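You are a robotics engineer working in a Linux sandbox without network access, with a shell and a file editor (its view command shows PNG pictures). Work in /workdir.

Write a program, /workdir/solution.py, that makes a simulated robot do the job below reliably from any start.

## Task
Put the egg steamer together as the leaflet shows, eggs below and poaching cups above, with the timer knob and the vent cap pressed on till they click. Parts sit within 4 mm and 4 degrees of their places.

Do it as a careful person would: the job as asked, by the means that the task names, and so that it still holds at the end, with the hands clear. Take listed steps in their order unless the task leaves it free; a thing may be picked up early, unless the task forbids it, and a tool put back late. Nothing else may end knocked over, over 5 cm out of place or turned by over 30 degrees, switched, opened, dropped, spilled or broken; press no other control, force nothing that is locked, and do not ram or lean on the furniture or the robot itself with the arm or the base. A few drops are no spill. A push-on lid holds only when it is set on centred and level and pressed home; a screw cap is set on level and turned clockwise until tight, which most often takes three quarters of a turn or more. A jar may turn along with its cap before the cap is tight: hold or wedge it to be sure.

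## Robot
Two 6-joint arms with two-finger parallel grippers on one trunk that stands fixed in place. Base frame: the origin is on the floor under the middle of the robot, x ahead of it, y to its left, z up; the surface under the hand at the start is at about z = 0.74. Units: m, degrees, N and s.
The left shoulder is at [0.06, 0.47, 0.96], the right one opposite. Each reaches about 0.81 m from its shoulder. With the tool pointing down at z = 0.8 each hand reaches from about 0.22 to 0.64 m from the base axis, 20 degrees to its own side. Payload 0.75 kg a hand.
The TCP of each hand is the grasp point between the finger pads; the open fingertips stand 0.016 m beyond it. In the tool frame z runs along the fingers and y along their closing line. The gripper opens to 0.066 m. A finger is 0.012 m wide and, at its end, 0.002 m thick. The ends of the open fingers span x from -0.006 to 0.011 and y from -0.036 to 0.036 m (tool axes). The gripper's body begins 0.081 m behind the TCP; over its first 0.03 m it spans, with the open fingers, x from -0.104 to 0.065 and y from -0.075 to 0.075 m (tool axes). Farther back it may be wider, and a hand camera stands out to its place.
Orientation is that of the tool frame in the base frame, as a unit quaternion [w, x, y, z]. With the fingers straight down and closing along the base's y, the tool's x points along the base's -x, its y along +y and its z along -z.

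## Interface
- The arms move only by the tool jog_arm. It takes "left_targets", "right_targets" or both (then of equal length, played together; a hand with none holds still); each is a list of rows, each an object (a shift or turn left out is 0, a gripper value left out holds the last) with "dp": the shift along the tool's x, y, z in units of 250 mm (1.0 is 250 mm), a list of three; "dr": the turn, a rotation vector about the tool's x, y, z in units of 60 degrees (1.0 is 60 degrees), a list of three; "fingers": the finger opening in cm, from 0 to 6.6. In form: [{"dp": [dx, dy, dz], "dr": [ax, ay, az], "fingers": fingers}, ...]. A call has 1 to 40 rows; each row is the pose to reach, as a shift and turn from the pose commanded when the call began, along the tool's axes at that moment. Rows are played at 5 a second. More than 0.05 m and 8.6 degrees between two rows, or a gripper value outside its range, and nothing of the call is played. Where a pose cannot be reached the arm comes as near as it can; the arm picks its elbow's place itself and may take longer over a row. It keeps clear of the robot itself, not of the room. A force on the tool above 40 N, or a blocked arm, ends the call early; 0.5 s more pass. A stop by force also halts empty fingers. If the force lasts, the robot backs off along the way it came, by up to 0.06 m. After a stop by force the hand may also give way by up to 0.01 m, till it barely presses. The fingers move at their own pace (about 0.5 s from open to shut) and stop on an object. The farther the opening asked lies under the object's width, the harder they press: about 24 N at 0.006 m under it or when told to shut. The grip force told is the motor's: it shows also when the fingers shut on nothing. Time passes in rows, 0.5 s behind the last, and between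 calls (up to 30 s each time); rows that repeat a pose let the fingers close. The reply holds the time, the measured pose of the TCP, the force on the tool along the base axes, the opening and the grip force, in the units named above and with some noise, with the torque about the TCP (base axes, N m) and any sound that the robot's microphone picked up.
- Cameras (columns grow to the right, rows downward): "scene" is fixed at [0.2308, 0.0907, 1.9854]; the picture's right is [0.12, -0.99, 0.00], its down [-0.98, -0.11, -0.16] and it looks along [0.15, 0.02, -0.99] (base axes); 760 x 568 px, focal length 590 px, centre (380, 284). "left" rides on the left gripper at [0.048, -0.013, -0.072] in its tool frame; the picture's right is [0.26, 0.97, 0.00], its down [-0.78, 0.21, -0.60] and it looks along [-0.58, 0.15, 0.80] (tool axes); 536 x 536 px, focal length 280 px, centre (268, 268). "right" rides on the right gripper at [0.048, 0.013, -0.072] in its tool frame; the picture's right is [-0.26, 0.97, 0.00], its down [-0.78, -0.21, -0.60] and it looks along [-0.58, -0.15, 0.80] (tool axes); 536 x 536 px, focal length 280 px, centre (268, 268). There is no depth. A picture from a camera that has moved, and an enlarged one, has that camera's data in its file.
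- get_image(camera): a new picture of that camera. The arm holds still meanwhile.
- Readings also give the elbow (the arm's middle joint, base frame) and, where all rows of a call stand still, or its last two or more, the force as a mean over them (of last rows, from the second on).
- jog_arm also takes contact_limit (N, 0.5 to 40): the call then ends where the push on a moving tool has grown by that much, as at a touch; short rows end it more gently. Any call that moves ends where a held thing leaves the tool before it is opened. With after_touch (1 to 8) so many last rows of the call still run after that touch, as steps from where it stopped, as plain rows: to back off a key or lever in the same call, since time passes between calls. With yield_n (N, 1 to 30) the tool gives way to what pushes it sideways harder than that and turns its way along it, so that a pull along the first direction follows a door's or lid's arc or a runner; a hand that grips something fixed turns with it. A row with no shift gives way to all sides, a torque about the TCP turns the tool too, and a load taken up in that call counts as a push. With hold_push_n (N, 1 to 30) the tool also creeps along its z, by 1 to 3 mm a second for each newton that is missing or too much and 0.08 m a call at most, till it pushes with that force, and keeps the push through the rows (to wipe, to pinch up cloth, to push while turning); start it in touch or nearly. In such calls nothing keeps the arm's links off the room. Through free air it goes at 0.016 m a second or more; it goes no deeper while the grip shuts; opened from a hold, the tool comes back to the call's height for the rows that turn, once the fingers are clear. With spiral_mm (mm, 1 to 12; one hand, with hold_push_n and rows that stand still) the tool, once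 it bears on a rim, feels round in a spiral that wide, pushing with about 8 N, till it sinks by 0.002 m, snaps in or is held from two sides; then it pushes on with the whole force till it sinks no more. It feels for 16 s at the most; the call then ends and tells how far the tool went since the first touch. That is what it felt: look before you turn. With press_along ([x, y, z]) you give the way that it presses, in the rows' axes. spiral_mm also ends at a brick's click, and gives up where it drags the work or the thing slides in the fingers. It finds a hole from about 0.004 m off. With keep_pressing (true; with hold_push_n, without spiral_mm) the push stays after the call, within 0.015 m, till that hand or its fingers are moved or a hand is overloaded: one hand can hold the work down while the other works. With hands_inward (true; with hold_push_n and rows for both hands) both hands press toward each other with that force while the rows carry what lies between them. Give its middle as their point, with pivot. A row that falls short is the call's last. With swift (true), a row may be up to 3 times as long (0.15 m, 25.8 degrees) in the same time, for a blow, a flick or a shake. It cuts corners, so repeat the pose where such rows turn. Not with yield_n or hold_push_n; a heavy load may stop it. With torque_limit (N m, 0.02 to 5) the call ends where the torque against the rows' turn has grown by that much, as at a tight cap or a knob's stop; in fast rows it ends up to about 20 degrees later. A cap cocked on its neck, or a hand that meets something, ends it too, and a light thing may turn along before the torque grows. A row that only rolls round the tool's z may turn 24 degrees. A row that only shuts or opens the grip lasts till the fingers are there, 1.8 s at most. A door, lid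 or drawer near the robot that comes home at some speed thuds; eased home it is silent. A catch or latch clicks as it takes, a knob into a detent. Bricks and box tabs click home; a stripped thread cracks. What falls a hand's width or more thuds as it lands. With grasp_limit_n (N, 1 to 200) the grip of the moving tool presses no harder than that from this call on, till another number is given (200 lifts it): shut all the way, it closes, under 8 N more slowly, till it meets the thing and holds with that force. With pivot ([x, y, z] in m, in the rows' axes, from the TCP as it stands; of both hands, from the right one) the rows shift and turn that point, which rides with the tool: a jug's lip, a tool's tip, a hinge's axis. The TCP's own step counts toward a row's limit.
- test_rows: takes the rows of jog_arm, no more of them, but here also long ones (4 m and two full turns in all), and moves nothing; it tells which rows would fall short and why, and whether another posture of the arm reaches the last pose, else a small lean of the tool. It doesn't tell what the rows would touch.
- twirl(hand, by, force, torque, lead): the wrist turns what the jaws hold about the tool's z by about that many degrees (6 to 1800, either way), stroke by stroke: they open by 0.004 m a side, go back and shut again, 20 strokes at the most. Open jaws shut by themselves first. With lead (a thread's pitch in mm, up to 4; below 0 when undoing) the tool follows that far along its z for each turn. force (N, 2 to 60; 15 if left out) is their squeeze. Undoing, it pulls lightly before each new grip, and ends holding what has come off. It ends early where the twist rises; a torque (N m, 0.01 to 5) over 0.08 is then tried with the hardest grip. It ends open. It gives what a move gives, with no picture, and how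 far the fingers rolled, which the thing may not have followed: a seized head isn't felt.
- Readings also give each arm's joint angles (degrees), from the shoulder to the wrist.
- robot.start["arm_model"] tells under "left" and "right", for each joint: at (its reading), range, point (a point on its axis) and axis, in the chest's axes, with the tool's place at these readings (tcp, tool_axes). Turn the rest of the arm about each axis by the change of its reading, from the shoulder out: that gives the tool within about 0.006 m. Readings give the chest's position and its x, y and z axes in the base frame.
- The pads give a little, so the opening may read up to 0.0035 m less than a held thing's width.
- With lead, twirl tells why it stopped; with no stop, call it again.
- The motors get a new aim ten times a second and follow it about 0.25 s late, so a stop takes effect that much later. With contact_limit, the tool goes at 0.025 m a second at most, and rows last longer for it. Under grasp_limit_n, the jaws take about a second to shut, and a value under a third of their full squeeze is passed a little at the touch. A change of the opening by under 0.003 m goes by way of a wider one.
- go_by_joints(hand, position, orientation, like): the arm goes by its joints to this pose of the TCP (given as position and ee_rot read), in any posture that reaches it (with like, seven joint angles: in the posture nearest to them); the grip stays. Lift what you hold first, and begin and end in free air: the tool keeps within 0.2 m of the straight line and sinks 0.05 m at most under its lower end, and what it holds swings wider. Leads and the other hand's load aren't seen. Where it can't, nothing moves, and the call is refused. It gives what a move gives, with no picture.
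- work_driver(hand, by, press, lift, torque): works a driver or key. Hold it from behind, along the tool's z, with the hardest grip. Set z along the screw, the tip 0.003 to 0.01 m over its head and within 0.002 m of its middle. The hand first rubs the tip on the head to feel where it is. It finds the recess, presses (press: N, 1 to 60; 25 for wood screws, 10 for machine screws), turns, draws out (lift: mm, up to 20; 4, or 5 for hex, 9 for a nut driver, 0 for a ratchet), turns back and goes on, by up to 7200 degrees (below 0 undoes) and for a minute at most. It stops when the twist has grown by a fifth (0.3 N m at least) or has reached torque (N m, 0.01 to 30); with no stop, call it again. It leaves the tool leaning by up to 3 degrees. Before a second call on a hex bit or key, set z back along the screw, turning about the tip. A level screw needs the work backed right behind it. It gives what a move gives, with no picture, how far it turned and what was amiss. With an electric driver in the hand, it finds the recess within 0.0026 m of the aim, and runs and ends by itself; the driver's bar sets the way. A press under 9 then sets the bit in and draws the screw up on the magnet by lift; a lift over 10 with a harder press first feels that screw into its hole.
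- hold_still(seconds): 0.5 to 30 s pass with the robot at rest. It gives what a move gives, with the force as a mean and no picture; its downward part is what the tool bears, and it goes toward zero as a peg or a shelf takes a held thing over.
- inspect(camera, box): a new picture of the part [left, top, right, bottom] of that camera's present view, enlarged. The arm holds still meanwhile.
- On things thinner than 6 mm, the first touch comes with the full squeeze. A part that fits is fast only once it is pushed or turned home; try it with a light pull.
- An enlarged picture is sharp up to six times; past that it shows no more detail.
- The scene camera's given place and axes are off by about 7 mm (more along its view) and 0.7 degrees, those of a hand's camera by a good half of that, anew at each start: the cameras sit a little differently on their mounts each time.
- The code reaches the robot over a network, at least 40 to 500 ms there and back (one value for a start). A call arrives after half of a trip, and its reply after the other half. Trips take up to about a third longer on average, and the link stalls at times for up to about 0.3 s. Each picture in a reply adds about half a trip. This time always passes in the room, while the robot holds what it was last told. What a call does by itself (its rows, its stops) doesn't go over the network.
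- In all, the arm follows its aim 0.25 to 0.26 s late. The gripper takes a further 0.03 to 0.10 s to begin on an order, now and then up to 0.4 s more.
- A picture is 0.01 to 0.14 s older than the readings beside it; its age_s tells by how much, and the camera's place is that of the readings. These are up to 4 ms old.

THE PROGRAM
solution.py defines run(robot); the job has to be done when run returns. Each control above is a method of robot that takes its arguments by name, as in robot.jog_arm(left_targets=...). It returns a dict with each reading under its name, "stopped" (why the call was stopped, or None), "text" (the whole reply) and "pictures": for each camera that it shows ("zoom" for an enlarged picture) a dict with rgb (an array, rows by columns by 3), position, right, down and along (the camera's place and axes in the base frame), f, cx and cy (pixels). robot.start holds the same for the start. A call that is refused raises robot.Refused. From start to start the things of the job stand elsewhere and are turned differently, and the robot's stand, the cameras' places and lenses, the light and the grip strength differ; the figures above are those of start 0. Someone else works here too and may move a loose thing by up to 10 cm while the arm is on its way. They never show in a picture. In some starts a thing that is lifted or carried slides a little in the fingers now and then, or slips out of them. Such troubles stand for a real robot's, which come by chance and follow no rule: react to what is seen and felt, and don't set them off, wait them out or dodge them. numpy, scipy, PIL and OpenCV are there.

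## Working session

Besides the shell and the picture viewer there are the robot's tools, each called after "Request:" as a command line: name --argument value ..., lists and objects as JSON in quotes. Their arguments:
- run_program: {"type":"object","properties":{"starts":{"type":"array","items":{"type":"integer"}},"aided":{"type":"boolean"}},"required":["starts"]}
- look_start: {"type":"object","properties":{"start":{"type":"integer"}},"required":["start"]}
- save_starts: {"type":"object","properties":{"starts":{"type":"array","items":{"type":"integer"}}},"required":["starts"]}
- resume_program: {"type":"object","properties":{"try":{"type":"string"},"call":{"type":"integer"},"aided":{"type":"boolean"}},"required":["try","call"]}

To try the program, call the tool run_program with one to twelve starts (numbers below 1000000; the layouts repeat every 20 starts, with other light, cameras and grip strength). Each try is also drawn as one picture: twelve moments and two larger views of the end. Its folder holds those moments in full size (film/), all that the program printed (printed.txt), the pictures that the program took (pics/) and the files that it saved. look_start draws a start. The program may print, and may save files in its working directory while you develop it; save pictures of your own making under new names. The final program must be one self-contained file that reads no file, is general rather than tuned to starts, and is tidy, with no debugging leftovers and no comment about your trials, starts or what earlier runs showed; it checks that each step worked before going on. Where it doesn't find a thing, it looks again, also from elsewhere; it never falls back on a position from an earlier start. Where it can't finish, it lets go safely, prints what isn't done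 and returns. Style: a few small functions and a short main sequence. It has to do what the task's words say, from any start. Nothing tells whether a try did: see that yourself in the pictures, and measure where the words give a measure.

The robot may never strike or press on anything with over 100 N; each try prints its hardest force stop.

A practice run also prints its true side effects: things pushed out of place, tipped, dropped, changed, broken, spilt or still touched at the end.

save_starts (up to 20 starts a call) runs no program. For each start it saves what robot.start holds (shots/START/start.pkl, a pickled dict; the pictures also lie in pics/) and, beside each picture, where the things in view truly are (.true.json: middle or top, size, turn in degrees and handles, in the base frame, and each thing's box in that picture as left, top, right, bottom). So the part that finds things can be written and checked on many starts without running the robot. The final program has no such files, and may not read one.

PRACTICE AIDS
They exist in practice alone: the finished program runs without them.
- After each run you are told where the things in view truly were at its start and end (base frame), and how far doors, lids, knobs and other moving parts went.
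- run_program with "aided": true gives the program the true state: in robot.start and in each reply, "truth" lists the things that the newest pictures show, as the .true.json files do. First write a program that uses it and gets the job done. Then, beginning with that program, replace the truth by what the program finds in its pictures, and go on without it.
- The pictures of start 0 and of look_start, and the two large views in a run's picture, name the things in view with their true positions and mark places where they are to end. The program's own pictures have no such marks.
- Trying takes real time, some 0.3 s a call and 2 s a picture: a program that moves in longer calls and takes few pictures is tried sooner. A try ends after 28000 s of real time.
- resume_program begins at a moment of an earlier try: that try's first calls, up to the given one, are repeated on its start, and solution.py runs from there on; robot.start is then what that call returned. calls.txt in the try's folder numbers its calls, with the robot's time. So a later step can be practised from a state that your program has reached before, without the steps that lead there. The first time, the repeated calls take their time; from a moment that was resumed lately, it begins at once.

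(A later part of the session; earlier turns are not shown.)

```bash
cd /workdir; cat dev/j_plan.py dev/k_act.py
```

```text
# ---------------------------------------------------------------- planning

# How each part is pinched: the opening, and pairs of a height on its axis and the depth past the TCP that meets it.
PINCHES = {
    "knob": (35, [(13, 9)]), "beaker": (38, [(46, 6), (32, 6)]), "rack": (17, [(55, 8)]), "egg": (41, [(26, 7)]),
    "ring": (3, [(48, 6)]), "tier": (17, [(49, 8)]), "cup": (46, [(23, 8)]), "lid": (31, [(77, 9)]),
    "cap": (28, [(11, 9)]),
}
# Ever weaker pinches for where there is no other way: skewed by an angle against the axis, or with the very tips.
MAKESHIFTS = {"knob": [(15, 13, 0)], "beaker": [(54, 13, 0)], "cup": [(26, 13, 0)], "cap": [(13, 12, 0), (14, 15.5, 0)],
              "egg": [(27, 6, -25), (27, 6, 25), (29, 14, 0), (35, 11, 0), (40, 10, 0)]}
# In the leaflet's order: what bears each part, its places and its height on that, and how deep it goes in.
SEATS = {
    "knob": ("base", [SPINDLE], 34, 11), "beaker": ("base", [WELL], 22, 12), "rack": ("base", [(0, 0)], 40, 12),
    "egg": ("rack", RACK_HOLES, 6.3, 4), "ring": ("base", [(0, 0)], 58, 7), "tier": ("ring", [(0, 0)], 53, 7),
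    "cup": ("tier", TIER_POCKETS, 11, 6), "lid": ("tier", [(0, 0)], 11, 7), "cap": ("lid", [(0, 0)], 85, 8),
}
LEG_COST, BLOCKER_COST = 6, 16
Leg = collections.namedtuple("Leg", "arm first last stop")  # first and last are the tool's poses


class Stop:
    """A pose where a part may be taken or left. A seat rides on its support."""

    def __init__(self, offset, support=None, depth=0, cost=0):
        self.offset, self.support, self.depth, self.cost = offset, support, depth, cost

    @property
    def pose(self):
        return self.support.pose @ self.offset if self.support else self.offset


def seats(kind, things):
    support, places, height, depth = SEATS[kind]
    return [Stop(shift(*at, height), of_kind(things, support)[0], depth) for at in places]


def opening_for(kind, margin=1):
    return PINCHES[kind][0] + round(3 + 4 * margin)


@functools.cache
def spins(kind):
    """The turns that leave a part looking the same."""
    return np.array([rot_z(angle) for angle in range(0, 360, SYMMETRY.get(kind, 9))])


@functools.cache
def holds(kind, makeshift=False):
    """The tool's poses in the part's frame, spins aside."""
    pinches = MAKESHIFTS.get(kind, []) if makeshift else [(*pinch, 0) for pinch in PINCHES[kind][1]]
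    poses = np.reshape([rot_z(around) @ shift(0, aside, height) @ turn([skew, 0, 0]) @ rot_y(lean) @ shift(-2.4, 0, -depth)
                        for around in range(0, SYMMETRY.get(kind, 9), 9)
                        for aside in ((-83.5, 83.5) if kind == "ring" else (0,))
                        for height, depth, skew in pinches
                        for lean in (range(112, 249, 4) if kind in LARGE else range(0, 360, 6 if skew else 3))], (-1, 4, 4))
    return poses[gaps(poses, hand_shape(opening_for(kind)).skin, [Thing(kind, np.eye(4))])[:, 0] > 1]


def backed_off(tools):
    """Where the hand looks from before it goes to these poses: the wrist raised, the fingers dipped."""
    dips = np.zeros_like(tools) + np.eye(4)
    dips[..., :3, :3] = Rotation.from_rotvec(tools[..., 2, :1] * [0, -9, 0], degrees=True).as_matrix()
    return shift(0, 0, 65) @ tools @ shift(0, 0, -HAND) @ dips @ shift(0, 0, HAND)


def strain(arm, tools, margin):
    """How awkward these tool poses are for an arm; infinite where it cannot work."""
    lean = np.degrees(np.arccos(np.clip(-tools[..., 2, 2], -1, 1)))
    slope = np.degrees(np.arcsin(np.clip(np.abs(tools[..., 2, 1]), 0, 1)))
    costs, level = np.full(lean.shape, np.inf), (lean < 72 - 5 * margin) & (slope < 30 - 8 * margin)
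    q = arm.postures(tools[level])
    usable = within_limits(q, margin) & within_limits(arm.postures(backed_off(tools[level])), margin / 2)
    cost = ((lean[level] / 40) ** 2 + (slope[level] / 10) ** 2 + (q[:, 3] / 60) ** 2 + (q[:, 5] / 170) ** 2
            + np.exp((35 - q[:, 2]) / 6) + np.exp((q[:, 1] - 67) / 2) + np.exp((20 - q[:, 4]) / 8))
    costs[level] = np.where(usable, cost, np.inf)
    return costs


def hand_gaps(tools, opening, things):
    """The gaps that the hand leaves to each thing and the table as it comes to these poses."""
    return np.min([gaps(poses, hand_shape(opening).skin, things, 12)
                   for poses in (tools, shift(0, 0, 18) @ tools, backed_off(tools))], axis=0)


def can_give_way(thing):
    return thing.kind in KIT and thing.kind not in LARGE and not thing.seated


def crowding(tools, kind, things, margin):
    """The cost of the hand's nearness to things; small loose parts can be moved aside at a price."""
    room = hand_gaps(tools, opening_for(kind, margin), things)
    in_the_way = (room < 1.5 * margin) & [*map(can_give_way, things), False]
    least = np.where(in_the_way, 12, room).min(1)
    return np.where(least > 1.5 * margin, 120 / (1 + np.abs(least)) ** 2, np.inf) + BLOCKER_COST * in_the_way.sum(1)


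def familiarity(tools, tried):
    """A cost for poses like those that have been tried in vain."""
    return sum(3 * np.exp(-(((tools - pose)[..., :3, :] / [0.7, 0.7, 0.7, 25]) ** 2).sum((-1, -2))) for pose in tried)


def cheapest_chain(table, goal_count):
    """(stop, hold, next stop) steps from stop 0 to one of the next goal_count, and their cost.

    table holds the cost of taking or leaving the part at each stop with each hold.
    """
    to_go = np.full(len(table), np.inf)
    to_go[1:goal_count + 1] = 0
    for _ in range(4):
        holding = (table + to_go[:, None]).min(0)
        to_go = np.minimum(to_go, (table + holding).min(1) + LEG_COST)
    chain, here = [], 0
    while 0 < to_go[here] < np.inf:
        hold = np.argmin(table[here] + holding)
        chain.append((here, hold, np.argmin(table[:, hold] + to_go)))
        here = chain[-1][2]
    return chain, to_go[0]


class Route:
    """The cheapest way of a part to one of the goals, over rests where the hold or the hand changes."""

    def __init__(self, bench, thing, goals, rests, margin):
        self.thing, self.goals, self.margin, self.others = thing, goals, margin, without(bench.things, thing)
        holder = next((arm for arm in bench.arms if arm.load is thing), None)
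        special = [inv(holder.grasp)] if holder else holds(thing.kind, True) if margin < 1 else []
        grips, stops = np.array([*special, *holds(thing.kind)]), [Stop(thing.pose), *goals, *rests]
        spun = spins(thing.kind) @ grips[:, None]
        costs = np.array([[strain(arm, stop.pose @ spun, margin) + stop.cost for arm in bench.arms] for stop in stops])
        checked = {0} if holder else set()
        if holder:
            costs[0] = np.inf
            costs[0, bench.arms.index(holder), 0, 0] = 0
        else:
            costs[:, :, :len(special)] += LEG_COST * np.linspace(1, 2, len(special))[:, None]
        while True:
            chain, self.cost = cheapest_chain(costs.min(-1).reshape(len(stops), -1), len(goals))
            unchecked = {k for here, _, there in chain for k in (here, there)} - checked
            if not unchecked:
                break
            k = min(unchecked)
            usable = np.isfinite(costs[k]).any(0)
            tools = stops[k].pose @ spun[usable]
            costs[k][:, usable] += crowding(tools, thing.kind, self.others, margin) + familiarity(tools, bench.tried)
            checked.add(k)
        self.legs = []
        for here, hold, there in chain:
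            arm, grip = divmod(hold, len(grips))
            ends = [stops[k].pose @ spun[grip, costs[k, arm, grip].argmin()] for k in (here, there)]
            self.legs.append(Leg(bench.arms[arm], *ends, stops[there]))

    def blockers(self):
        """The small parts that have to be moved aside first."""
        small = list(filter(can_give_way, self.others))
        tools = np.array([pose for leg in self.legs for pose in (leg.first, leg.last)])
        room = np.minimum(hand_gaps(tools, opening_for(self.thing.kind, self.margin), small).min(0),
                          gaps([leg.stop.pose for leg in self.legs], self.thing.shape.skin, small).min(0) - 5)
        return [thing for thing, gap in zip(small, room) if gap < 1.5 * self.margin]


def level_spots(feet, things):
    """Points on the table, the boards and the holder where these feet stand level and safe."""
    tray, furniture = of_kind(things, "tray")[0], of_kind(things, "tray", "board")
    grid = apply(tray.pose, [(x, y, 0) for x in range(-66, 270, 11) for y in range(-594, 595, 22)])
    points = grid[:, None] + feet * [1, 1, 0]
    ground = np.where(apply(inv(tray.pose), points)[..., 0] > -102, 0, -TABLE)
    for level, thing in itertools.product((BOARD, 22), furniture):
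        outside = thing.shape.distance(apply(inv(thing.pose), points + UP * (level - 4)))
        ground = np.where(outside < -3, level, np.where(outside < 3, level + 1, ground))
    heights = ground.max(1)
    reach = np.where((ground == heights[:, None] // 2 * 2)[..., None], feet @ circle(1, 12).T, -99).max(1).min(1)
    return (grid + UP * (heights // 2 * 2)[:, None])[(reach > 18) & (np.abs(grid[:, 1]) < 430)]


def rests(thing, things):
    """Stops, well spread, where a part can be left for a while."""
    kind, others, found = thing.kind, without(things, thing), []
    parts = without(others, *of_kind(others, "tray", "board"))
    price = np.array([BLOCKER_COST / 2 if can_give_way(part) and kind in LARGE else 99 for part in parts])
    upright = [rot_z(angle) for angle in range(0, SYMMETRY.get(kind, 1), 24)]
    lying = [] if kind in LARGE else [turn(polar(LYING[kind], angle)) for angle in range(0, 360, 45)]
    for attitude in upright + lying:
        skin, on_side = apply(attitude, thing.shape.skin - UP * MIDDLE[kind]), tilt(attitude) > 1
        bottom = skin[:, 2].min()
        if kind == "egg" and not on_side:
            spots = apply(of_kind(things, "tray")[0].pose, [(*at, 22 - EGG_SINK) for at in HOLDER_HOLES])
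        else:
            spots = level_spots(skin[skin[:, 2] < bottom + 1] if kind in LARGE else circle(24, 12), others)
        poses = np.array([shift(spot - UP * bottom) for spot in spots]) @ attitude @ shift(0, 0, -MIDDLE[kind])
        room = gaps(poses, thing.shape.skin, parts, 45)[:, :-1]
        costs = (room < 7) @ price + 12 / np.where(room < 7, 45, room).min(1) + 3 * on_side
        for _ in range(7 if on_side else 60):
            best = costs.argmin()
            if costs[best] < 30:
                found.append(Stop(poses[best], depth=2, cost=costs[best]))
            costs[norm(spots - spots[best], axis=1) < (130 if on_side else 50)] = 99
    return found


def hardest_seat(bench, kind):
    """The free seat that is left when, of all filled, the one easiest to get at is emptied again and again."""
    fixed = [thing for thing in bench.things if not can_give_way(thing)]
    free = {seat: Thing(kind, seat.pose) for seat in seats(kind, fixed)
            if not any(part.seated and norm((seat.pose - part.pose)[:3, 3]) < 15 for part in of_kind(fixed, kind))}
    for filler in free.values():
        filler.seated = True

    def effort(seat):
        tools = (seat.pose @ spins(kind) @ holds(kind)[:, None]).reshape(-1, 4, 4)
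        costs = np.min([strain(arm, tools, 1) for arm in bench.arms], axis=0)
        usable, others = np.isfinite(costs), fixed + without(free.values(), free[seat])
        return np.min(costs[usable] + crowding(tools[usable], kind, others, 1), initial=np.inf)
    while len(free) > 1:
        del free[min(free, key=effort)]
    return next(iter(free))


def best_route(bench, parts, goals, margins=(1, 0.6, 0.3)):
    """The route for whichever of the parts gets to a goal most easily, with the widest margin that leaves one."""
    for margin in margins:
        route = min((Route(bench, part, goals, [], margin) for part in parts), key=lambda route: route.cost)
        for part in parts:
            if route.cost > 2 * LEG_COST + (6 if len(route.legs) == 1 else BLOCKER_COST):
                route = min(route, Route(bench, part, goals, rests(part, bench.things), margin), key=lambda route: route.cost)
        if route.legs:
            return route
    raise Setback(f"there is no way to move the {parts[0].kind}")


def next_route(bench, parts, goals):
    """The best route or, if that is blocked, the route that takes a blocker aside."""
    route = best_route(bench, parts, goals)
    blockers = route.blockers()
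    if not blockers:
        return route
    needed = np.array([route.thing.middle] + [leg.stop.pose[:3, 3] for leg in route.legs])
    aside = [stop for stop in rests(blockers[0], bench.things)
             if norm((needed - stop.pose[:3, 3])[:, :2], axis=1).min() > route.thing.shape.radius + 50]
    return best_route(bench, blockers[:1], aside)


# ---------------------------------------------------------------- picking, placing and pressing

PUSH_ON = ("knob", "cap")
SQUEEZE = {"egg": 18}  # N; the other parts take the full grip
SAG = {"egg": 1.4}  # an egg that leans goes on leaning slowly, so its tilt counts for more


def roomy_opening(thing, tool, things):
    """The opening that best shares the room between the part inside the fingers and the things outside."""
    def tightness(opening):
        outside = hand_gaps(tool[None], opening, without(things, thing))[0]
        return np.exp(-np.r_[(opening - width) / 2, outside] / 2).sum()
    width = PINCHES[thing.kind][0]
    return min(range(width + 4, width + 20, 3), key=tightness)


def grips(arm, thing):
    """Whether the shut fingers stand about as far apart as the part is wide."""
    width = PINCHES[thing.kind][0]
    return max(0.12 * width, 0.8 * width - 4) < arm.opening < 1.3 * width + 1


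def pick(bench, thing, leg):
    arm, planned, opening = leg.arm, thing.pose, roomy_opening(thing, leg.first, bench.things)
    travel(arm, arm.posture(backed_off(leg.first)), bench.things, opening)
    bench.confirm(thing, arm)
    bench.tried.append(leg.first)
    tool = thing.pose @ inv(planned) @ leg.first
    arm.land(shift(0, 0, 8) @ tool, UP * FINGER_TIP, 0.9)
    thing.glimpse, arm.clicked, arm.other.clicked = None, False, False
    overlap = FINGER_TIP - apply(inv(tool), thing.skin)[:, 2].min()
    arm.sink_to(shift(0, 0, min(overlap - 5.5, 0)) @ tool)
    arm.grip(0, grasp_limit_n=SQUEEZE.get(thing.kind, 200))
    if not grips(arm, thing):
        arm.grip(opening)
        raise Setback(f"the fingers missed the {thing.kind}")
    arm.load, arm.grasp = thing, inv(arm.tool()) @ thing.pose
    arm.glide(shift(0, 0, 22) @ arm.tool(), 8)


def off_axis(stop, base):
    """How far the support of a seat stands off the base's axis."""
    return ((stop.support or base).pose - base.pose)[:3, 3] * [1, 1, 0]


def aim(bench, arm, stop):
    """Measures the part in the fingers; returns the pose at the stop that is nearest to how it is turned now."""
    thing = arm.load
    if stop.support:
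        views = bench.steamer_views(stop.support, thing, arm.side)
    else:
        views = bench.views(ball(thing.middle, thing.shape.radius + 25), arm.side)
    if not grips(arm, thing) or (not bench.refit(thing, views) and stop.support):
        raise Setback(f"the {thing.kind} has slipped")
    arm.grasp = inv(arm.tool()) @ thing.pose
    step = SYMMETRY.get(thing.kind, 0.01)
    centring = np.clip(off_axis(stop, bench.base), -0.5, 0.5)
    return shift(-centring) @ stop.pose @ rot_z(step * round(heading((inv(stop.pose) @ thing.pose)[:3, 0]) / step))


def line_up(bench, arm, stop):
    """Brings the held part to just above the stop, by eye; returns the tool's pose at which it will be down."""
    goal, tolerance = aim(bench, arm, stop), 0.4 if stop.support else 1.0
    for attempt in range(4):
        arm.land(shift(0, 0, stop.depth + 4) @ goal @ inv(arm.grasp), arm.grasp[:3, 3], tolerance)
        goal = aim(bench, arm, stop)
        aside, askew = norm((goal - arm.load.pose)[:2, 3]), norm(to_twist(inv(goal) @ arm.load.pose)[3:])
        if max(aside / 1.5, askew / 3) < tolerance * (1 + 0.3 * attempt):
            return goal @ inv(arm.grasp)
    raise Setback(f"the {arm.load.kind} does not line up")


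def place(bench, leg):
    arm, stop, thing = leg.arm, leg.stop, leg.arm.load
    bench.tried.append(leg.last)
    travel(arm, arm.posture(shift(0, 0, stop.depth + 16) @ leg.last), bench.things)
    tool = line_up(bench, arm, stop)
    arm.touch_down(tool)
    if stop.support and (arm.tool() - tool)[2, 3] > 0.5 * stop.depth + 1:
        raise Setback(f"the {thing.kind} does not go in")
    arm.load, thing.seated = None, bool(stop.support)
    thing.seatings += thing.seated
    arm.grip(roomy_opening(thing, tool, bench.things))
    arm.glide(backed_off(tool), 14)


def withdraw(arm):
    """Lifts the hand out of any touch, makes its commanded pose known again and notes a lost load."""
    for _ in range(3):
        with contextlib.suppress(Setback):
            arm.send(arm.commands(arm.sweep(arm.joints, raised(arm, arm.joints, arm.tool()[2, 3] + 40), 12)))
            arm.go_by_joints(arm.joints)
            break
    if arm.load and not grips(arm, arm.load):
        arm.load.pose, arm.load = NOWHERE, None


def carry(bench, route):
    """Does a route's first leg; a part that will not go there is set down on the table."""
    thing, arm = route.thing, route.legs[0].arm
    for attempt in range(6):
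        try:
            if attempt == 0:
                pick(bench, thing, route.legs[0])
            goals = route.goals if attempt < 3 else rests(thing, bench.things)
            return place(bench, best_route(bench, [thing], goals, [route.margin / 3]).legs[0])
        except Setback as setback:
            print("Setback:", setback)
            withdraw(arm)
            if not arm.load:
                return None
    raise Setback(f"the {thing.kind} cannot be set down")


def pressing_pose(bench, thing):
    """The best arm and tool pose for pressing on a part's top, and the point of the shut fingers that does it."""
    leans = np.arange(-66, 67, 3)
    tips = np.c_[2.95 - 5.25 * np.sign(leans), 0 * leans, 0 * leans + FINGER_TIP]
    top = shift(0, 0, thing.shape.skin[:, 2].max())
    tools = thing.pose @ top @ spins(thing.kind) @ np.array([[rot_y(180 + a) @ shift(-tip)] for a, tip in zip(leans, tips)])
    costs = np.array([strain(arm, tools, 0.5) for arm in bench.arms]) + (leans[:, None] / 25) ** 2
    usable = np.isfinite(costs).any(0)
    costs[:, usable] += np.exp(4 - hand_gaps(tools[usable], 0, without(bench.things, thing)).min(1) / 2)
    arm, lean, spin = np.unravel_index(costs.argmin(), costs.shape)
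    return bench.arms[arm], tools[lean, spin], tips[lean]


def press(bench, thing):
    """Presses a push-on part with the shut fingers, harder and harder, until it clicks."""
    arm, tool, tip = pressing_pose(bench, thing)
    hold = inv(thing.pose) @ tool
    try:
        travel(arm, arm.posture(backed_off(tool)), bench.things, opening_for(thing.kind))
        bench.confirm(thing, arm)
        arm.land(shift(0, 0, 6) @ thing.pose @ hold, tip, 0.7, opening=0)
        arm.sink_to(thing.pose @ hold)
        touching = arm.commanded()
        for _ in range(4):
            if not arm.clicked:
                arm.push(arm.give(-8 * UP, tip))
        arm.push((touching - arm.commanded())[:3, 3], 8)
    except Setback as setback:
        print("Setback:", setback)
    withdraw(arm)
    bench.park()


def press_home(bench, kind):
    """Tells whether the push-on part has clicked, after pressing it if need be."""
    for attempt in range(4):
        if any(arm.clicked for arm in bench.arms):
            return True
        if attempt < 3:
            press(bench, of_kind(bench.things, kind)[0])
            set_in(bench, kind)
    return False


# ---------------------------------------------------------------- the job

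def misfit(thing, seat, base):
    """How far a part is from a seat, as it stands and as it should, in mm or degrees, whichever is more."""
    error, step = inv(seat.pose) @ thing.pose, SYMMETRY.get(thing.kind, 0.01)
    turned = (heading(error[:3, 0]) + step / 2) % step - step / 2
    away = thing.middle - apply(seat.pose, UP * MIDDLE[thing.kind])
    return max(norm(away), norm(away + off_axis(seat, base)), np.hypot(tilt(error) * SAG.get(thing.kind, 1), turned))


def check_seats(bench, kind):
    """Measures the seated parts of a kind; those that are off count as loose again."""
    parts, places = [thing for thing in of_kind(bench.things, kind) if thing.seated], seats(kind, bench.things)
    views = bench.steamer_views(places[0].support, parts[0]) if parts else []
    for thing in parts:
        found = bench.refit(thing, views)
        seat = min(places, key=lambda seat: misfit(thing, seat, bench.base))
        thing.seated = found and misfit(thing, seat, bench.base) < min(2.5 + 0.5 * thing.seatings, 4)
        if thing.seated and kind in LARGE:
            facing = heading((thing if kind in SYMMETRY else bench.base).pose[:3, 0])
            thing.pose = shift(*thing.middle[:2], seat.pose[2, 3]) @ rot_z(facing)
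    return all(thing.seated for thing in parts)


def set_in(bench, kind):
    """Works on the parts of one kind until all of them are seen to sit right."""
    fewest = np.inf
    for _ in range(7 + 4 * KIT[kind]):
        bench.review(kind)
        if not check_seats(bench, kind):
            bench.review(kind)
        loose = [thing for thing in of_kind(bench.things, kind) if not thing.seated]
        if not loose:
            return
        if len(loose) < fewest:
            fewest, bench.tried = len(loose), []
        carry(bench, next_route(bench, loose, [hardest_seat(bench, kind)]))
        bench.park()
    raise Setback(f"the {kind} does not come to sit right")


def prepare(bench):
    for arm in bench.arms:
        arm.go_by_joints(arm.joints)
    bench.park()
    bench.find_base()
    bench.take_stock()
    for arm in bench.arms:
        calibrate(bench.eyes, arm, bench.base, bench.things)


def let_go(bench):
    """Lowers what a hand still holds until it bears on something, opens the fingers and parks."""
    for arm in bench.arms:
        if arm.load:
            drop, arm.load = TABLE - arm.load.skin[:, 2].min() - 10, None
            with contextlib.suppress(Setback):
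                arm.send([shift(0, 0, drop) @ arm.commanded()], contact_limit=10)
            with contextlib.suppress(Setback):
                arm.grip(arm.opening + 12)
        withdraw(arm)
    with contextlib.suppress(Setback):
        bench.park()


def run(robot):
    bench, to_do = Bench(robot), list(SEATS)
    try:
        prepare(bench)
        for kind in SEATS:
            set_in(bench, kind)
            if kind not in PUSH_ON or press_home(bench, kind):
                to_do.remove(kind)
    except Setback as setback:
        print("Stopping:", setback)
        let_go(bench)
    print(f"Not done: {', '.join(to_do)}." if to_do else "The steamer is assembled.")
```

```bash
cd /workdir; cat dev/z_debug.py; cat tmp/lg.sh tmp/tw.sh tmp/runlog.py tmp/ed.py tmp/p1.py; ls tmp | head -100; ls runs | tail -30
```

```text
# ================================================================ development only
import pickle,time,traceback,builtins,copy
np.set_printoptions(precision=1,suppress=True,linewidth=200)
OUT=open('out.txt','w');DBG=dict(t=0,n=0,truth=None,bench=None,k=0,pic=0)
def say(*a): builtins.print('%6.1f'%DBG['t'],*a,file=OUT,flush=True)
def print(*a):
    say('PRINT',*a)
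    if not str(a[0]).startswith('Setback'): builtins.print(*a)
KIND={'steamer base':'base','egg rack':'rack','brown egg':'egg','steam ring':'ring','poaching tier':'tier','poaching cup':'cup','domed lid':'lid','water beaker':'beaker','vent cap':'cap'}
class Spy:
    def __init__(s,r): s.r=r;s.start=r.start;s.Refused=r.Refused
    def __getattr__(s,name):
        def f(**k):
            r=getattr(s.r,name)(**k);DBG['n']+=1;DBG['t']=r.get('time',DBG['t'])
            if r.get('pictures'):
                DBG['pic']+=1
                if k.get('camera')=='scene' and r.get('truth'): DBG['truth']=r['truth']
            extra=[l for l in r['text'].split('\n') if l and not l.startswith(('time','left_','right_','chest')) and 'joints allow a turn' not in l]
            if name not in('inspect','get_image') and (extra or r['stopped']): say('   TEXT',DBG['n'],name,extra,r['stopped'])
            return r
        return f
def true_base():
    t=[t for t in DBG['truth'] or [] if 'base' in t['name']]
    if t: DBG['tb']=shift(t[0]['centre'][0]*1000,t[0]['centre'][1]*1000,740)@rot_z(t[0]['yaw'])@shift(-35.5,0,0)
    return DBG.get('tb')
def versus(kind,pose):
    T=[t for t in DBG['truth'] or [] if KIND.get(t['name'])==kind];tb=true_base()
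    if not T or tb is None: return ''
    c=apply(tb@inv(DBG['bench'].base.pose)@pose,SHAPES[kind].centre);t=min(T,key=lambda t:norm(np.array(t['centre'])*1000-c))
    return 'err %s tilt %.1f/%s'%(c-np.array(t['centre'])*1000,tilt(pose),t.get('tilt'))
def snap(tag,views,thing,pose=None):
    pose=thing.pose if pose is None else pose;ims=[];DBG['k']+=1;b=DBG['bench']
    for v in views:
        im=np.uint8(np.clip(v.rgb-8,0,255))[:,:,::-1].copy()
        for t,P,col in [(b.base,b.base.pose,(255,200,0)),(thing,pose,(0,255,0))]:
            for p in v.project(apply(P,v.visible(t.shape,P,without(b.things,t))[:,:3])): cv2.circle(im,tuple(map(int,p*16)),14,col,-1,cv2.LINE_AA,4)
        s=480/max(im.shape);im=cv2.resize(im,None,fx=s,fy=s,interpolation=cv2.INTER_AREA);o=np.zeros((480,480,3),np.uint8);o[:im.shape[0],:im.shape[1]]=im[:480,:480];ims.append(o)
    if ims: cv2.imwrite('d%03d_%s_%s.jpg'%(DBG['k'],tag,thing.kind),np.hstack(ims))
    return 'd%03d'%DBG['k']
def state():
    b=DBG['bench'];return dict(things=[(t.kind,t.pose,t.seated) for t in b.things],q=[a.joints for a in b.arms],errors=[a.errors for a in b.arms],opening=[a.opening for a in b.arms],scene=b.eyes.scene,truth=DBG['truth'],call=DBG['n'],t=DBG['t'],tried=list(b.tried),
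        load=[(b.things.index(a.load),a.grasp) if a.load else None for a in b.arms])
LOG=open('log.pkl','wb')
def log(**k): pickle.dump(k,LOG);LOG.flush()
def hook(owner,name):
    def deco(f):
        old=owner[name] if isinstance(owner,dict) else getattr(owner,name)
        new=lambda *a,**k:f(old,*a,**k)
        owner.__setitem__(name,new) if isinstance(owner,dict) else setattr(owner,name,new)
    return deco
GL=globals()
@hook(Eyes,'view')
def _(old,s,*a):
    v=old(s,*a)
    if v: v.id=DBG['pic'];log(what='view',id=v.id,camera=v.camera,pose=v.pose,focal=v.focal,centre=v.centre,**state())
    return v
@hook(Fit,'shake')
def _(old,s,*a): DBG['fit']=old(s,*a);return DBG['fit']
@hook(GL,'identify')
def _(old,kind,spot,views,things):
    f=old(kind,spot,views,things)
    if kind not in FURNITURE: say('  identify',kind,f.middle,'%.2f'%f.score,(100*f.scores).round(),versus(kind,f.pose),[v.id for v in views],snap('id',views,Thing(kind,f.pose)) if DBG.get('begun') or f.score<LEAST_SCORE[kind]*1.2 else '')
    return f
@hook(Bench,'refit')
def _(old,s,thing,views,*a):
    p=thing.pose;r=old(s,thing,views,*a);f=DBG['fit']
    say('  refit',thing.kind,r,'%.2f'%f.score,(100*f.scores).round(),'moved',f.departure(),versus(thing.kind,f.pose) if len(views)>1 else '',[v.id for v in views],snap('refit',views,thing,f.pose));return r
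@hook(Bench,'steamer_views')
def _(old,s,support,*a):
    p,p2=s.base.pose,inv(s.base.pose)@support.pose;V=old(s,support,*a)
    say('  anchor base',to_twist(inv(p)@s.base.pose)[[0,1,5]],support.kind,to_twist(inv(s.base.pose)@support.pose)[[0,1,5]],'drift',*[s.eyes.place(v.camera)[:3,3]-v.pose[:3,3] for v in V]);return V
@hook(Arm,'land')
def _(old,s,pose,point,*a,**k):
    n=DBG['n']
    try: old(s,pose,point,*a,**k)
    finally: say('  land',DBG['n']-n,'miss',apply(s.tool(),point)-apply(pose,point),'q',s.joints.round())
@hook(Arm,'sink_to')
def _(old,s,pose): old(s,pose);say('  sunk',(s.tool()-pose)[:3,3],'F',s.reply[s.side+'_contact_force'])
@hook(Arm,'touch_down')
def _(old,s,pose): old(s,pose);say('  relaxed',(s.tool()-pose)[:3,3],to_twist(s.tool()@inv(pose))[3:])
@hook(Arm,'give')
def _(old,s,f,p): g=old(s,f,p);say('  give',g,'tip',apply(s.tool(),p),'F',s.reply[s.side+'_contact_force']);return g
@hook(Arm,'grip')
def _(old,s,o,**k): old(s,o,**k);say('  grip',o,'->%.1f'%s.opening,s.reply[s.side+'_finger_force'])
@hook(GL,'aim')
def _(old,b,arm,stop): g=old(b,arm,stop);say('  aim miss',(arm.load.pose-g)[:3,3],to_twist(arm.load.pose@inv(g))[3:]);return g
@hook(GL,'withdraw')
def _(old,arm): say('  withdraw from',arm.tool()[:3,3],'F',arm.reply[arm.side+'_contact_force']);old(arm)
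@hook(GL,'pick')
def _(old,b,thing,leg):
    DBG['begun']=1;log(what='pick',**state());say('PICK',thing.kind,leg.arm.side,thing.middle.round(),'tilt %.0f lean %.0f'%(tilt(thing.pose),180-tilt(leg.first)),'call',DBG['n'],'cpu %.0f'%time.process_time());old(b,thing,leg)
@hook(GL,'place')
def _(old,b,leg):
    say('PLACE',leg.arm.load.kind,'seat' if leg.stop.support else 'rest',leg.stop.pose[:3,3].round(),'tilt %.0f lean %.0f'%(tilt(leg.stop.pose),180-tilt(leg.last)),'call',DBG['n']);old(b,leg)
@hook(GL,'check_seats')
def _(old,b,kind):
    DBG['mis']=[];r=old(b,kind)
    if DBG['mis']: say('CHECK',kind,r,np.array(DBG['mis'][len(SEATS[kind][1])::len(SEATS[kind][1])+1]))
    return r
@hook(GL,'misfit')
def _(old,t,seat,base):
    m=old(t,seat,base);DBG['mis'].append(m)
    if len(DBG['mis'])%(len(SEATS[t.kind][1])+1)==0: say('  misfit',to_twist(inv(seat.pose)@t.pose)[:3],'tilt %.1f'%tilt(inv(seat.pose)@t.pose))
    return m
@hook(GL,'calibrate')
def _(old,eyes,arm,*a): old(eyes,arm,*a);say('calibrated',arm.side,arm.errors)
def final_truth(b):
    b.eyes.view('scene');tb=true_base()
    for t in DBG['truth'] or []:
        if t['name'] in KIND: say('TRUE',KIND[t['name']],apply(inv(tb),np.array(t['centre'])*1000)-SHAPES[KIND[t['name']]].centre*[0,0,1],'tilt',t.get('tilt'),'yaw',round(t['yaw']-heading(tb[:3,0])))
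@hook(Bench,'__init__')
def _(old,s,r): DBG['bench']=s;old(s,r)
@hook(GL,'run')
def _(old,robot):
    log(what='start',start={k:v for k,v in robot.start.items()})
    try: old(Spy(robot));final_truth(DBG['bench'])
    except Exception: say(traceback.format_exc());builtins.print(traceback.format_exc()[-300:])
    say('END cpu',time.process_time())
#!/bin/bash
grep -v "joints allow a turn about the tool's z of: \[[-0-9., ]*\]\"\] None" /workdir/runs/$1/out.txt | grep -E "${2:-PICK|PLACE|CHECK|PRINT|TEXT|Error|File|END}" | sed -E "s/\"(left|right) joints allow[^\"]*\",? ?//; s/  +/ /g; s/\[ /[/g" | cut -c1-${3:-170}
#!/bin/bash
# tw.sh RUN t0 t1 [drop-regex] [width]: log lines in a time window
awk -v a=$2 -v b=$3 '$1+0>=a && $1+0<=b' /workdir/runs/$1/out.txt | grep -vE "${4:-anchor}" | sed -E 's/  +/ /g; s/\[ /[/g' | cut -c1-${5:-150}
from data import *
class Run:
    """log.pkl of a dev run: view(id) rebuilds a View, things(id) the things at that time"""
    def __init__(s,name):
        s.dir='/workdir/runs/'+name;s.L=[]
        with open(s.dir+'/log.pkl','rb') as f:
            try:
                while 1: s.L.append(pickle.load(f))
            except EOFError: pass
        s.start=s.L[0]['start'];s.V={e['id']:e for e in s.L if e['what']=='view'};s.picks=[e for e in s.L if e['what']=='pick']
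        s.files=sorted(glob.glob(s.dir+'/pics/*.png'),key=lambda f:int(f.split('/')[-1].split('_')[0]))[3:]
        s.b=Bench(s)
    def state(s,e):
        e=s.V[e] if isinstance(e,int) else e;b=s.b;b.things=[]
        for k,p,seated in e['things']:
            t=Thing(k,NOWHERE if p[2,3]<-900 else p);t.seated=seated;b.things.append(t)
        b.base=of_kind(b.things,'base')[0];b.eyes.scene=e['scene'];b.tried=list(e['tried'])
        for a,q,er,o,l in zip(b.arms,e['q'],e['errors'],e['opening'],e['load']):
            a.joints,a.errors,a.opening=q,er,o;a.load,a.grasp=(b.things[l[0]],l[1]) if l else (None,None)
        return b
    def view(s,i):
        e=s.V[i];T=e['pose']
        v=View(dict(rgb=cv2.imread(s.files[i-1])[:,:,::-1],position=T[:3,3]/1000,right=T[:3,0],down=T[:3,1],along=T[:3,2],f=e['focal'],cx=e['centre'][0]+.5,cy=e['centre'][1]+.5))
        v.camera=e['camera'];v.slack=np.eye(3)*(0.3 if v.camera=='scene' else 2);v.id=i
        for a in s.b.arms: v.blockers+=[(fingers_shape(round(a.opening)),a.tool())] if a.side==v.camera else a.bodies()
        return v
    def feed(s,ids):
        """bench whose views() returns these pictures"""
        b=s.state(ids[0]);b.views=lambda *a:[s.view(i) for i in ids];return b
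def edge_offsets(v,shape,pose,others,reach=6):
    """median outward offset (mm) and mean strength of each edge"""
    out=[]
    for ed in [*shape.edges,*shape.details]:
        sh=Shape(shape.solids,[ed],cuts=shape.cuts,clear=shape.clear);rows=v.visible(sh,pose,others)
        if len(rows)<6: out.append('   -    ');continue
        n,o,w=v.match(rows,pose,reach);k=w>.3
        out.append('%5.1f/%2.0f'%(np.median(o[k])/v.scale(pose[:3,3]) if k.any() else 0,min(99,100*w.mean())))
    return ' '.join(out)
import os
os.chdir('/workdir/dev')
def sub(f,a,b):
    s=open(f).read();assert s.count(a)==1,(f,a,s.count(a));open(f,'w').write(s.replace(a,b))
def cut(f,a,b,new):
    s=open(f).read();i=s.index(a);j=s.index(b,i+1) if b else len(s);open(f,'w').write(s[:i]+new+s[j:])
from data import *
KN=pickle.load(open('knobs.pkl','rb'))
class B: pass
def bench_of(n):
    d=Data(n);b=B();b.arms=d.arms;b.tried=[]
    for a,e in zip(d.arms,d.P[-1]['errors']): a.errors=e
    b.things=[Thing('trunk',np.eye(4))]+[Thing(*f) for f in pickle.load(open(f'furn{n}.pkl','rb'))]+[Thing(k,p) for k,p in pickle.load(open(f'fine{n}.pkl','rb')) if k not in FURNITURE]
    b.base=of_kind(b.things,'base')[0];return b
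def why(b,thing,pose):
    k=thing.kind;tools=(pose@spins(k)@holds(k)[:,None]);oth=without(b.things,thing);out=f'\n   {k} at {pose[:3,3].round()} tilt {tilt(pose):.0f} head {heading(pose[:3,2]):.0f}:'
    for a in b.arms:
        c=strain(a,tools,1);u=np.isfinite(c);out+=f' {a.side} {u.sum()}'
        if u.any():
            g=hand_gaps(tools[u],opening_for(k),oth);i=g.min(1).argmax();out+=f" best gap {g[i].min():.1f} {([t.kind for t in oth]+['T'])[g[i].argmin()]}"
            c[u]+=crowding(tools[u],k,oth,1);ok=np.isfinite(c).any(1);out+=' leans '+','.join('%d'%round(np.degrees(np.arctan2(-h[0,2],-h[2,2]))) for h in holds(k)[ok])
    return out
def lean(T): return 180-tilt(T)
if __name__=='__main__':
  for n in map(int,sys.argv[1:]):
    b=bench_of(n);s='';t0=time.time();legs=0
    for kind in SEATS:
        s+=f' {kind}:'
        for it in range(14):
            loose=[t for t in of_kind(b.things,kind) if not t.seated]
            if not loose: break
            free=[x for x in seats(kind,b.things) if all(norm((x.pose-t.pose)[:3,3])>15 for t in of_kind(b.things,kind))]
            free=[hardest_seat(b,kind)]
            try: r=next_route(b,loose,free)
            except Setback as e: s+=" FAIL "+str(e)+why(b,loose[0],loose[0].pose)+why(b,loose[0],free[0].pose)+'\n';loose[0].pose=free[0].pose;loose[0].seated=True;continue
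            L=r.legs[0];legs+=1;s+=' %s%s%d/%d%s'%('['+r.thing.kind+']' if r.thing.kind!=kind else '',L.arm.side[0],lean(L.first),lean(L.last),'=%.0f'%(r.cost-6) if L.stop.support else '~' if tilt(L.stop.pose)>9 else '>')
            s+='' if r.margin==1 else '(m%s)'%r.margin;r.thing.pose=L.stop.pose;r.thing.seated=L.stop.support is not None
    print(n,legs,round(time.time()-t0),s,flush=True)
a.png
a114.png
a126.png
a138.png
a220.png
a221.png
a300.png
a301.png
a87.png
an1.py
an2.py
an3.py
b.png
b_shape_old.py
c1.py
c2.py
c3.py
c4.py
cal10.py
data.py
e1.py
e2.py
e3.py
e4.py
e5.py
e6.py
e7.py
e8.py
ed.py
ed1.py
err25.pkl
f1.py
f2.py
f3.py
f4.py
f5.py
f6.py
f7.py
fine20.pkl
fine21.pkl
fine22.pkl
fine23.pkl
fine24.pkl
fine25.pkl
fine26.pkl
fine27.pkl
fine28.pkl
fine29.pkl
fine30.pkl
fine31.pkl
fine32.pkl
fine33.pkl
fine34.pkl
fine35.pkl
fine36.pkl
fine37.pkl
fine38.pkl
fine39.pkl
fitlib.py
found20.pkl
found21.pkl
found22.pkl
found23.pkl
found24.pkl
found25.pkl
found26.pkl
found27.pkl
found28.pkl
found29.pkl
found30.pkl
found31.pkl
found32.pkl
found33.pkl
found34.pkl
found35.pkl
found36.pkl
found37.pkl
found38.pkl
found39.pkl
furn20.pkl
furn21.pkl
furn22.pkl
furn23.pkl
furn24.pkl
furn25.pkl
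furn26.pkl
furn27.pkl
furn28.pkl
furn29.pkl
furn30.pkl
furn31.pkl
furn32.pkl
furn33.pkl
furn34.pkl
furn35.pkl
furn36.pkl
furn37.pkl
furn38.pkl
furn39.pkl
k1.py
011_start39
012_start10
013_start20
013_start22
013_start24
013_start30
014_start22
014_start30
015_start22
016_start22
017_start22
018_start22
018_start24
018_start25
018_start27
019_start20
019_start21
019_start22
019_start24
019_start26
019_start28
019_start34
019_start36
020_start23
020_start25
020_start27
020_start29
020_start31
020_start37
021_start25
```

View /workdir/start0/pics/000_scene.png

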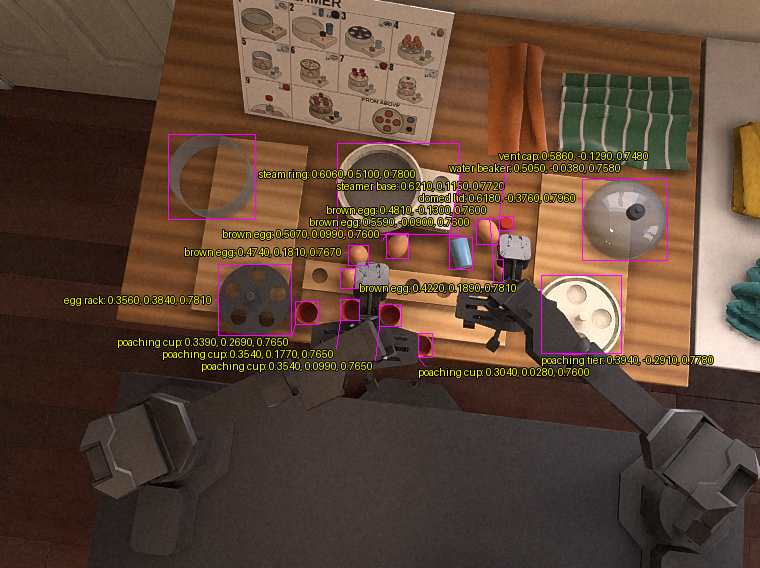

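```bash
cd /workdir; cat tmp/data.py tmp/e2.py tmp/e4.py tmp/e5.py tmp/par.sh; tmp/tw.sh 019_start22 1230 1420 'anchor|identify' 170
```

```text
import pickle,sys,time,glob,os
os.system('cat /workdir/dev/[a-w]_*.py > /workdir/tmp/lib.py') if not os.environ.get('NOCAT') else 0
from lib import *
import lib
from mont import mont
np.set_printoptions(precision=1,suppress=True,linewidth=200)
KIND={'steamer base':'base','egg rack':'rack','brown egg':'egg','steam ring':'ring','poaching tier':'tier','poaching cup':'cup','domed lid':'lid','water beaker':'beaker','vent cap':'cap'}
HALF={'rack':31,'egg':28.5,'ring':30,'tier':28,'cup':15,'lid':46.5,'beaker':30,'cap':8,'knob':10}
class Data:
    def __init__(s,n):
        run=sorted(glob.glob(f'/workdir/runs/01[01]_start{n}'))[0];L=pickle.load(open(run+'/log.pkl','rb'));s.end=L[-1];s.P=L[:-1];s.start=s.end['start']
        fs=sorted(glob.glob(run+'/pics/*.png'),key=lambda f:int(f.split('/')[-1].split('_')[0]))[3:];assert len(fs)==len(s.P)
        for e,f in zip(s.P,fs): e['file']=f
        if n==25: s.P[-1]['errors']=pickle.load(open('/workdir/tmp/err25.pkl','rb')) if os.path.exists('/workdir/tmp/err25.pkl') else s.P[-1]['errors']
        s.arms=[Arm(s,x) for x in('left','right')];s.G=s.end['gauge'];s.base=Thing('base',s.end['base'])
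        s.truth=[dict(t,kind=KIND[t['name']],c=apply(s.G,np.array(t['centre'])*1000)) for t in s.tag('whole2')[0]['truth'] if t['name'] in KIND]
    def tag(s,t): return [e for e in s.P if e['tag']==t]
    def view(s,e):
        v=View(dict(e['pic'],rgb=cv2.imread(e['file'])[:,:,::-1]))
        for a,q,er,o in zip(s.arms,e['q'],s.P[-1]['errors'],e['opening']):
            a.joints,a.errors,a.opening=q,er,o
            if a.side==e['cam']: v.pose=a.tool()@a.lens();v.blockers.append((fingers_shape(round(o)),a.tool()))
            else: v.blockers+=a.bodies()
        if e['cam']=='scene': v.pose=s.end['scene']
        return v
def draw(v,items,gain=1):
    im=np.uint8(np.clip((v.rgb-8)*gain,0,255))[:,:,::-1].copy()
    for kind,pose,*o in items:
        rows=v.visible(SHAPES[kind],pose,*o)
        for p in v.project(apply(pose,rows[:,:3])): cv2.circle(im,tuple(np.int32(p*16)),12,(0,255,0),-1,cv2.LINE_AA,4)
    return im
import sys,re,glob
kind=sys.argv[2]
for f in sorted(glob.glob(f'../runs/{sys.argv[1]}_start*/out.txt')):
    L=[re.sub(r'\[ +','[',re.sub(' +',' ',l.strip())) for l in open(f)];cur=None
    for i,l in enumerate(L):
        if f'PLACE {kind} seat' in l: cur=dict(t=l.split()[0],lean=re.search(r'lean (\d+)',l)[1],s=[],aim='',q='',rel='',mis=[])
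        elif 'PLACE' in l: cur=None
        elif cur:
            if 'aim miss' in l: cur['aim']=l.split('miss ')[1]
            if ' land ' in l: cur['q']=l.split(' q ')[1].replace('.','')
            if 'sunk' in l: cur['s'].append(re.search(r'sunk (\[.*?\])',l)[1])
            if 'relaxed' in l: cur['rel']=l.split('relaxed ')[1]
            if 'grip' in l: cur['g']=l.split()[2]
            if 'misfit' in l: cur['mis'].append(l.split('misfit ')[1])
            if 'Setback' in l or 'CHECK' in l:
                if cur['s']: print(f[-10:-8],cur['t'].split('.')[0],'L',cur['lean'],*([cur['q'],cur['aim']] if len(sys.argv)>3 else []),cur['s'][0],len(cur['s']),cur['s'][-1],'R',cur['rel'],'g',cur.get('g'),'=>',l.split(kind)[-1][:28])
                cur=None
from runlog import *
for f in sorted(glob.glob('../runs/01[89]_start*/log.pkl'),key=lambda f:f[-10:]):
    name=f.split('/')[-2];R=Run(name)
    print(name,[(l.split()[0],l.split()[2]) for l in open(f.replace('log.pkl','out.txt')) if 'PICK' in l][:5])
    for e0 in [t for t in R.start['truth'] if t['name']=='brown egg' and t['tilt']<60 and t['centre'][2]<.7795]:
        c=np.array(e0['centre']);s='%s %s:'%(name,(c*1000).round());last=None
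        for v in R.V.values():
            if v['camera']!='scene' or not v['truth']: continue
            E=[t for t in v['truth'] if t['name']=='brown egg']
            if not E: continue
            t=min(E,key=lambda t:norm(t['centre']-c))
            if norm(t['centre']-c)>.004 and len(E)<5: continue
            if t['tilt']!=last: s+=' %d:%d'%(v['t'],t['tilt']);last=t['tilt']
            if t['tilt']>55 or norm(t['centre']-c)>.03: s+=' moved %s'%((t['centre']-c)*1000).round();break
        print(s)
import sys,re,glob
for f in sorted(glob.glob(f'../runs/{sys.argv[1]}_start*/out.txt')):
    L=[re.sub(r' \]',']',re.sub(r'\[ +','[',re.sub(' +',' ',l.strip()))) for l in open(f)];cur=None;n={}
    for l in L:
        if 'PICK' in l: arm=l.split()[3][0]
        if (m:=re.search(f'PLACE ({sys.argv[2]}) seat',l)): cur=dict(t=l.split('.')[0],k=m[1],s=[],rel='',mis='',an='');n[m[1]]=n.get(m[1],0)+1
        elif 'PLACE' in l: cur=None
        elif cur:
            if 'aim miss' in l: cur['aim']=l.split('miss ')[1].split('] ')[0]+']'
            if 'sunk' in l: cur['s'].append(re.search(r'sunk (\[.*?\])',l)[1])
            if 'relaxed' in l: cur['rel']=l.split('relaxed ')[1].split('] ')[0]+']'
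            if 'anchor' in l: cur['an']=re.search(r'\] \w+ (\[.*?\])',l)[1]
            if 'misfit' in l: cur['mis']=l.split('misfit ')[1]
            if 'Setback' in l or 'CHECK' in l:
                if cur['s'] and n[cur['k']]<4: print(f[-10:-8],cur['t'],cur['k'],arm,cur['aim'],cur['s'][0],len(cur['s']),cur['s'][-1],'R',cur['rel'],'=>',cur['mis'],'sup',cur['an'],l.split(cur['k'])[-1][:16])
                cur=None
#!/bin/bash
# par.sh script : run on starts 20..39 in two halves
cd /workdir/tmp; cat ../dev/[a-w]_*.py > lib.py; export NOCAT=1 OMP_NUM_THREADS=1 OPENBLAS_NUM_THREADS=1
python $1 $(seq 20 29) > o1.txt 2>&1 & python $1 $(seq 30 39) > o2.txt 2>&1; wait; cat o1.txt o2.txt
1231.7 refit egg True 0.63 [66. 28. 64.] moved [0.2 -0.4 -1.2 -0.5 -0.4 0. ] err [0.2 -0.4 -0.1] tilt 0.5/2 [314, 315, 316] d109
1231.7 aim miss [1.7 1. 16.1] [-0.3 -0.4 -0. ]
1235.0 land 1 miss [0.5 0.4 0.4] q [-55. 43. 79. 0. 44. -2.]
1235.0 refit egg True 0.65 [66. 14. 71.] moved [-0.6 -0. -0. -0.2 0. -0. ] err [-0.3 -0.3 0.2] tilt 0.1/1 [317, 318, 319] d110
1235.0 aim miss [-0.1 0.3 6.4] [0. 0.1 -0. ]
1237.4 sunk [-0.3 1.1 -0. ] F [-0.2, -0.5, 1.1]
1238.4 sunk [0.3 0.1 0.7] F [-0.6, -0.2, 3.0]
1239.5 relaxed [-0.1 0. 0.2] [-0.1 0.2 0.1]
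1240.7 grip 60 ->59.4 0.1
1250.0 refit egg True 0.74 [87. 51. 80.] moved [0. 0. -0.1 0.3 -0.3 -0. ] err [-0.5 0.5 0.6] tilt 0.5/1 [324, 325, 326] d112
1250.0 misfit [-0.3 0. -0.2] tilt 0.5
1250.0 refit egg True 0.76 [85. 60. 80.] moved [0. 0.1 -0.1 0.3 0. -0. ] err [0.1 0.3 0.7] tilt 1.3/0 [324, 325, 326] d113
1250.0 misfit [-0.4 -0.1 -0. ] tilt 1.3
1250.0 CHECK egg True [2.2 2. ]
1250.0 PICK egg left [542. 73. 814.] tilt 2 lean 55 call 675 cpu 302
1265.5 refit egg True 0.82 [82.] moved [0.3 -0. 0.5 1.6 -0.2 0.1] [327] d114
1270.3 land 2 miss [0.3 0.8 0.2] q [-23. 59. 55. -60. 66. -77.]
1271.7 sunk [0.2 0.9 1.6] F [-5.7, 2.3, 1.9]
1273.1 grip 0 ->40.2 17.7
1274.9 PLACE egg seat [576. 25. 786.] tilt 0 lean 54 call 682
1278.0 refit egg False 0.32 [35. 35. 23.] moved [1.3 -1.2 -9. 22. 5.4 0.3] err [0.1 -0.8 3.8] tilt 23.0/1 [328, 329, 330] d115
1278.0 PRINT Setback: the egg has slipped
1278.0 withdraw from [575.6 34.8 834.1] F [0.1, 0.7, 0.1]
1283.5 PLACE egg seat [576. 25. 786.] tilt 0 lean 54 call 688
1285.3 refit egg True 0.37 [31. 40. 43.] moved [0.5 -1.4 -8.5 17.9 -7.3 0.9] err [-0.7 -1.5 4.7] tilt 19.5/1 [331, 332, 333] d116
1285.3 aim miss [1.9 8.5 8.5] [18.2 -7. 1.6]
1290.9 land 1 miss [7.7 2.1 13.6] q [-24. 67. 46. -83. 61. -82.]
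1290.9 PRINT Setback: the hand does not settle
1290.9 withdraw from [583. 38.5 841.7] F [-7.3, 4.7, 10.6]
1293.3 PLACE egg rest [273. 354. 774.] tilt 95 lean 24 call 695
1309.1 refit egg True 0.75 [77. 73. 69.] moved [-8.5 0.2 0.9 1.2 -17.8 10.6] err [-0.1 1.3 0.4] tilt 77.4/75 [334, 335, 336] d117
1309.1 aim miss [-7.9 -3.4 10.7] [2.8 -17.5 10.8]
1313.2 land 1 miss [0.6 0.3 0.2] q [-14. 37. 104. -12. 82. 173.]
1313.2 refit egg True 0.67 [59. 76. 65.] moved [0.1 -0.3 0.3 0. -1. 0.1] err [-0.4 0.6 0.5] tilt 94.1/92 [337, 338, 339] d118
1313.2 aim miss [0.7 -0.1 6. ] [0. -0.9 0.1]
1315.5 sunk [0.8 0.2 0.2] F [-3.6, -0.3, 1.8]
1316.5 sunk [0.6 0.4 0.7] F [-3.5, 0.4, 0.9]
1317.5 relaxed [0.7 0.4 -0.1] [0. -1. 0.1]
1318.8 grip 60 ->60.2 0.1
1318.8 PRINT Setback: a pose is out of reach
1318.8 withdraw from [319.7 353.8 775.4] F [1.1, -0.5, -0.9]
1332.1 refit egg True 0.74 [87. 53. 81.] moved [-0.3 -0.1 0.1 -0.2 0.1 -0. ] err [0.2 0.3 0.7] tilt 0.3/1 [347, 348, 349] d121
1332.1 misfit [-0.1 -0.1 -0.1] tilt 0.3
1332.1 refit egg True 0.77 [87. 63. 78.] moved [-0.2 -0. 0.1 -0.3 -0. -0. ] err [-0.2 0.3 0.8] tilt 1.0/0 [347, 348, 349] d122
1332.1 misfit [-0.2 -0.1 0. ] tilt 0.9
1332.1 CHECK egg True [2. 1.8]
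1332.1 PICK egg left [301. 355. 770.] tilt 88 lean 32 call 723 cpu 322
1347.5 refit egg True 0.55 [55.] moved [0.8 -0.3 0.6 -0. 0. 0.3] [350] d123
1352.7 land 2 miss [-0.5 0.5 -0.1] q [-16. 29. 115. -12. 69. -8.]
1353.9 sunk [-0.1 0.6 -0.2] F [-2.5, -0.4, 2.0]
1355.3 grip 0 ->40.2 17.4
1357.1 PLACE egg seat [576. 25. 786.] tilt 0 lean 57 call 730
1365.1 refit egg True 0.67 [59. 73. 75.] moved [-0.2 0.9 -1.8 0. 1.9 -0. ] err [0.3 0.5 0.5] tilt 1.8/1 [351, 352, 353] d124
1365.1 aim miss [-2. 2.7 17.7] [0.4 1.8 0. ]
1375.0 land 4 miss [0.4 0.1 1.2] q [-28. 61. 51. -66. 49. 94.]
1375.0 refit egg True 0.65 [51. 76. 75.] moved [0.2 -0.5 1.9 0.4 0.4 -0. ] err [0.2 0.2 -0.1] tilt 0.4/2 [354, 355, 356] d125
1375.0 aim miss [0.6 0.4 11.1] [0.4 0.1 -0. ]
1384.6 land 4 miss [-0.3 0.6 -0.7] q [-28. 61. 52. -67. 49. 95.]
1384.6 refit egg True 0.66 [51. 78. 74.] moved [-0.1 0.1 0. 0.3 -0.2 0. ] err [-0. 0.6 0.2] tilt 0.5/2 [357, 358, 359] d126
1384.6 aim miss [-0.4 0.8 7.4] [0.4 -0.3 -0. ]
1392.6 land 3 miss [0. 0.4 -0.9] q [-28. 62. 52. -67. 49. 95.]
1392.6 refit egg True 0.67 [55. 77. 73.] moved [0.1 0. -0.2 0. 0.2 -0. ] err [-0.5 0.1 -0.2] tilt 0.3/2 [360, 361, 362] d127
1392.6 aim miss [-0.1 0.3 7. ] [0.4 0.1 -0. ]
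1396.2 sunk [0.2 0.2 1.3] F [-5.3, 3.3, 1.9]
1397.2 sunk [0.1 0.1 -0. ] F [-6.4, 2.6, 1.7]
1398.2 relaxed [-0.1 0.3 -0.9] [0.3 0. 0. ]
1399.8 grip 45 ->44.8 0.0
1409.0 refit egg True 0.75 [86. 56. 81.] moved [-0.4 -1.2 0. -2.4 2.9 0. ] err [-0.1 0.2 0.7] tilt 3.8/4 [364, 365, 366] d128
1409.0 misfit [0.6 -0.9 -0.1] tilt 3.7
1409.0 refit egg True 0.78 [86. 67. 79.] moved [-0.6 -0.6 -0. -0.7 0.2 0. ] err [0.2 -0.2 0.8] tilt 0.3/1 [364, 365, 366] d129
1409.0 misfit [-0. -0.2 -0. ] tilt 0.3
1409.0 refit egg True 0.71 [80. 58. 72.] moved [-1.1 0.1 0.8 0.8 0.3 0. ] err [0.4 0.4 0.6] tilt 1.2/0 [364, 365, 366] d130
1409.0 misfit [-0.4 -0.3 -0.1] tilt 1.2
1409.0 CHECK egg False [5.2 0.9 1.7]
1409.0 PICK egg left [367. 1. 780.] tilt 1 lean 15 call 769 cpu 339
```

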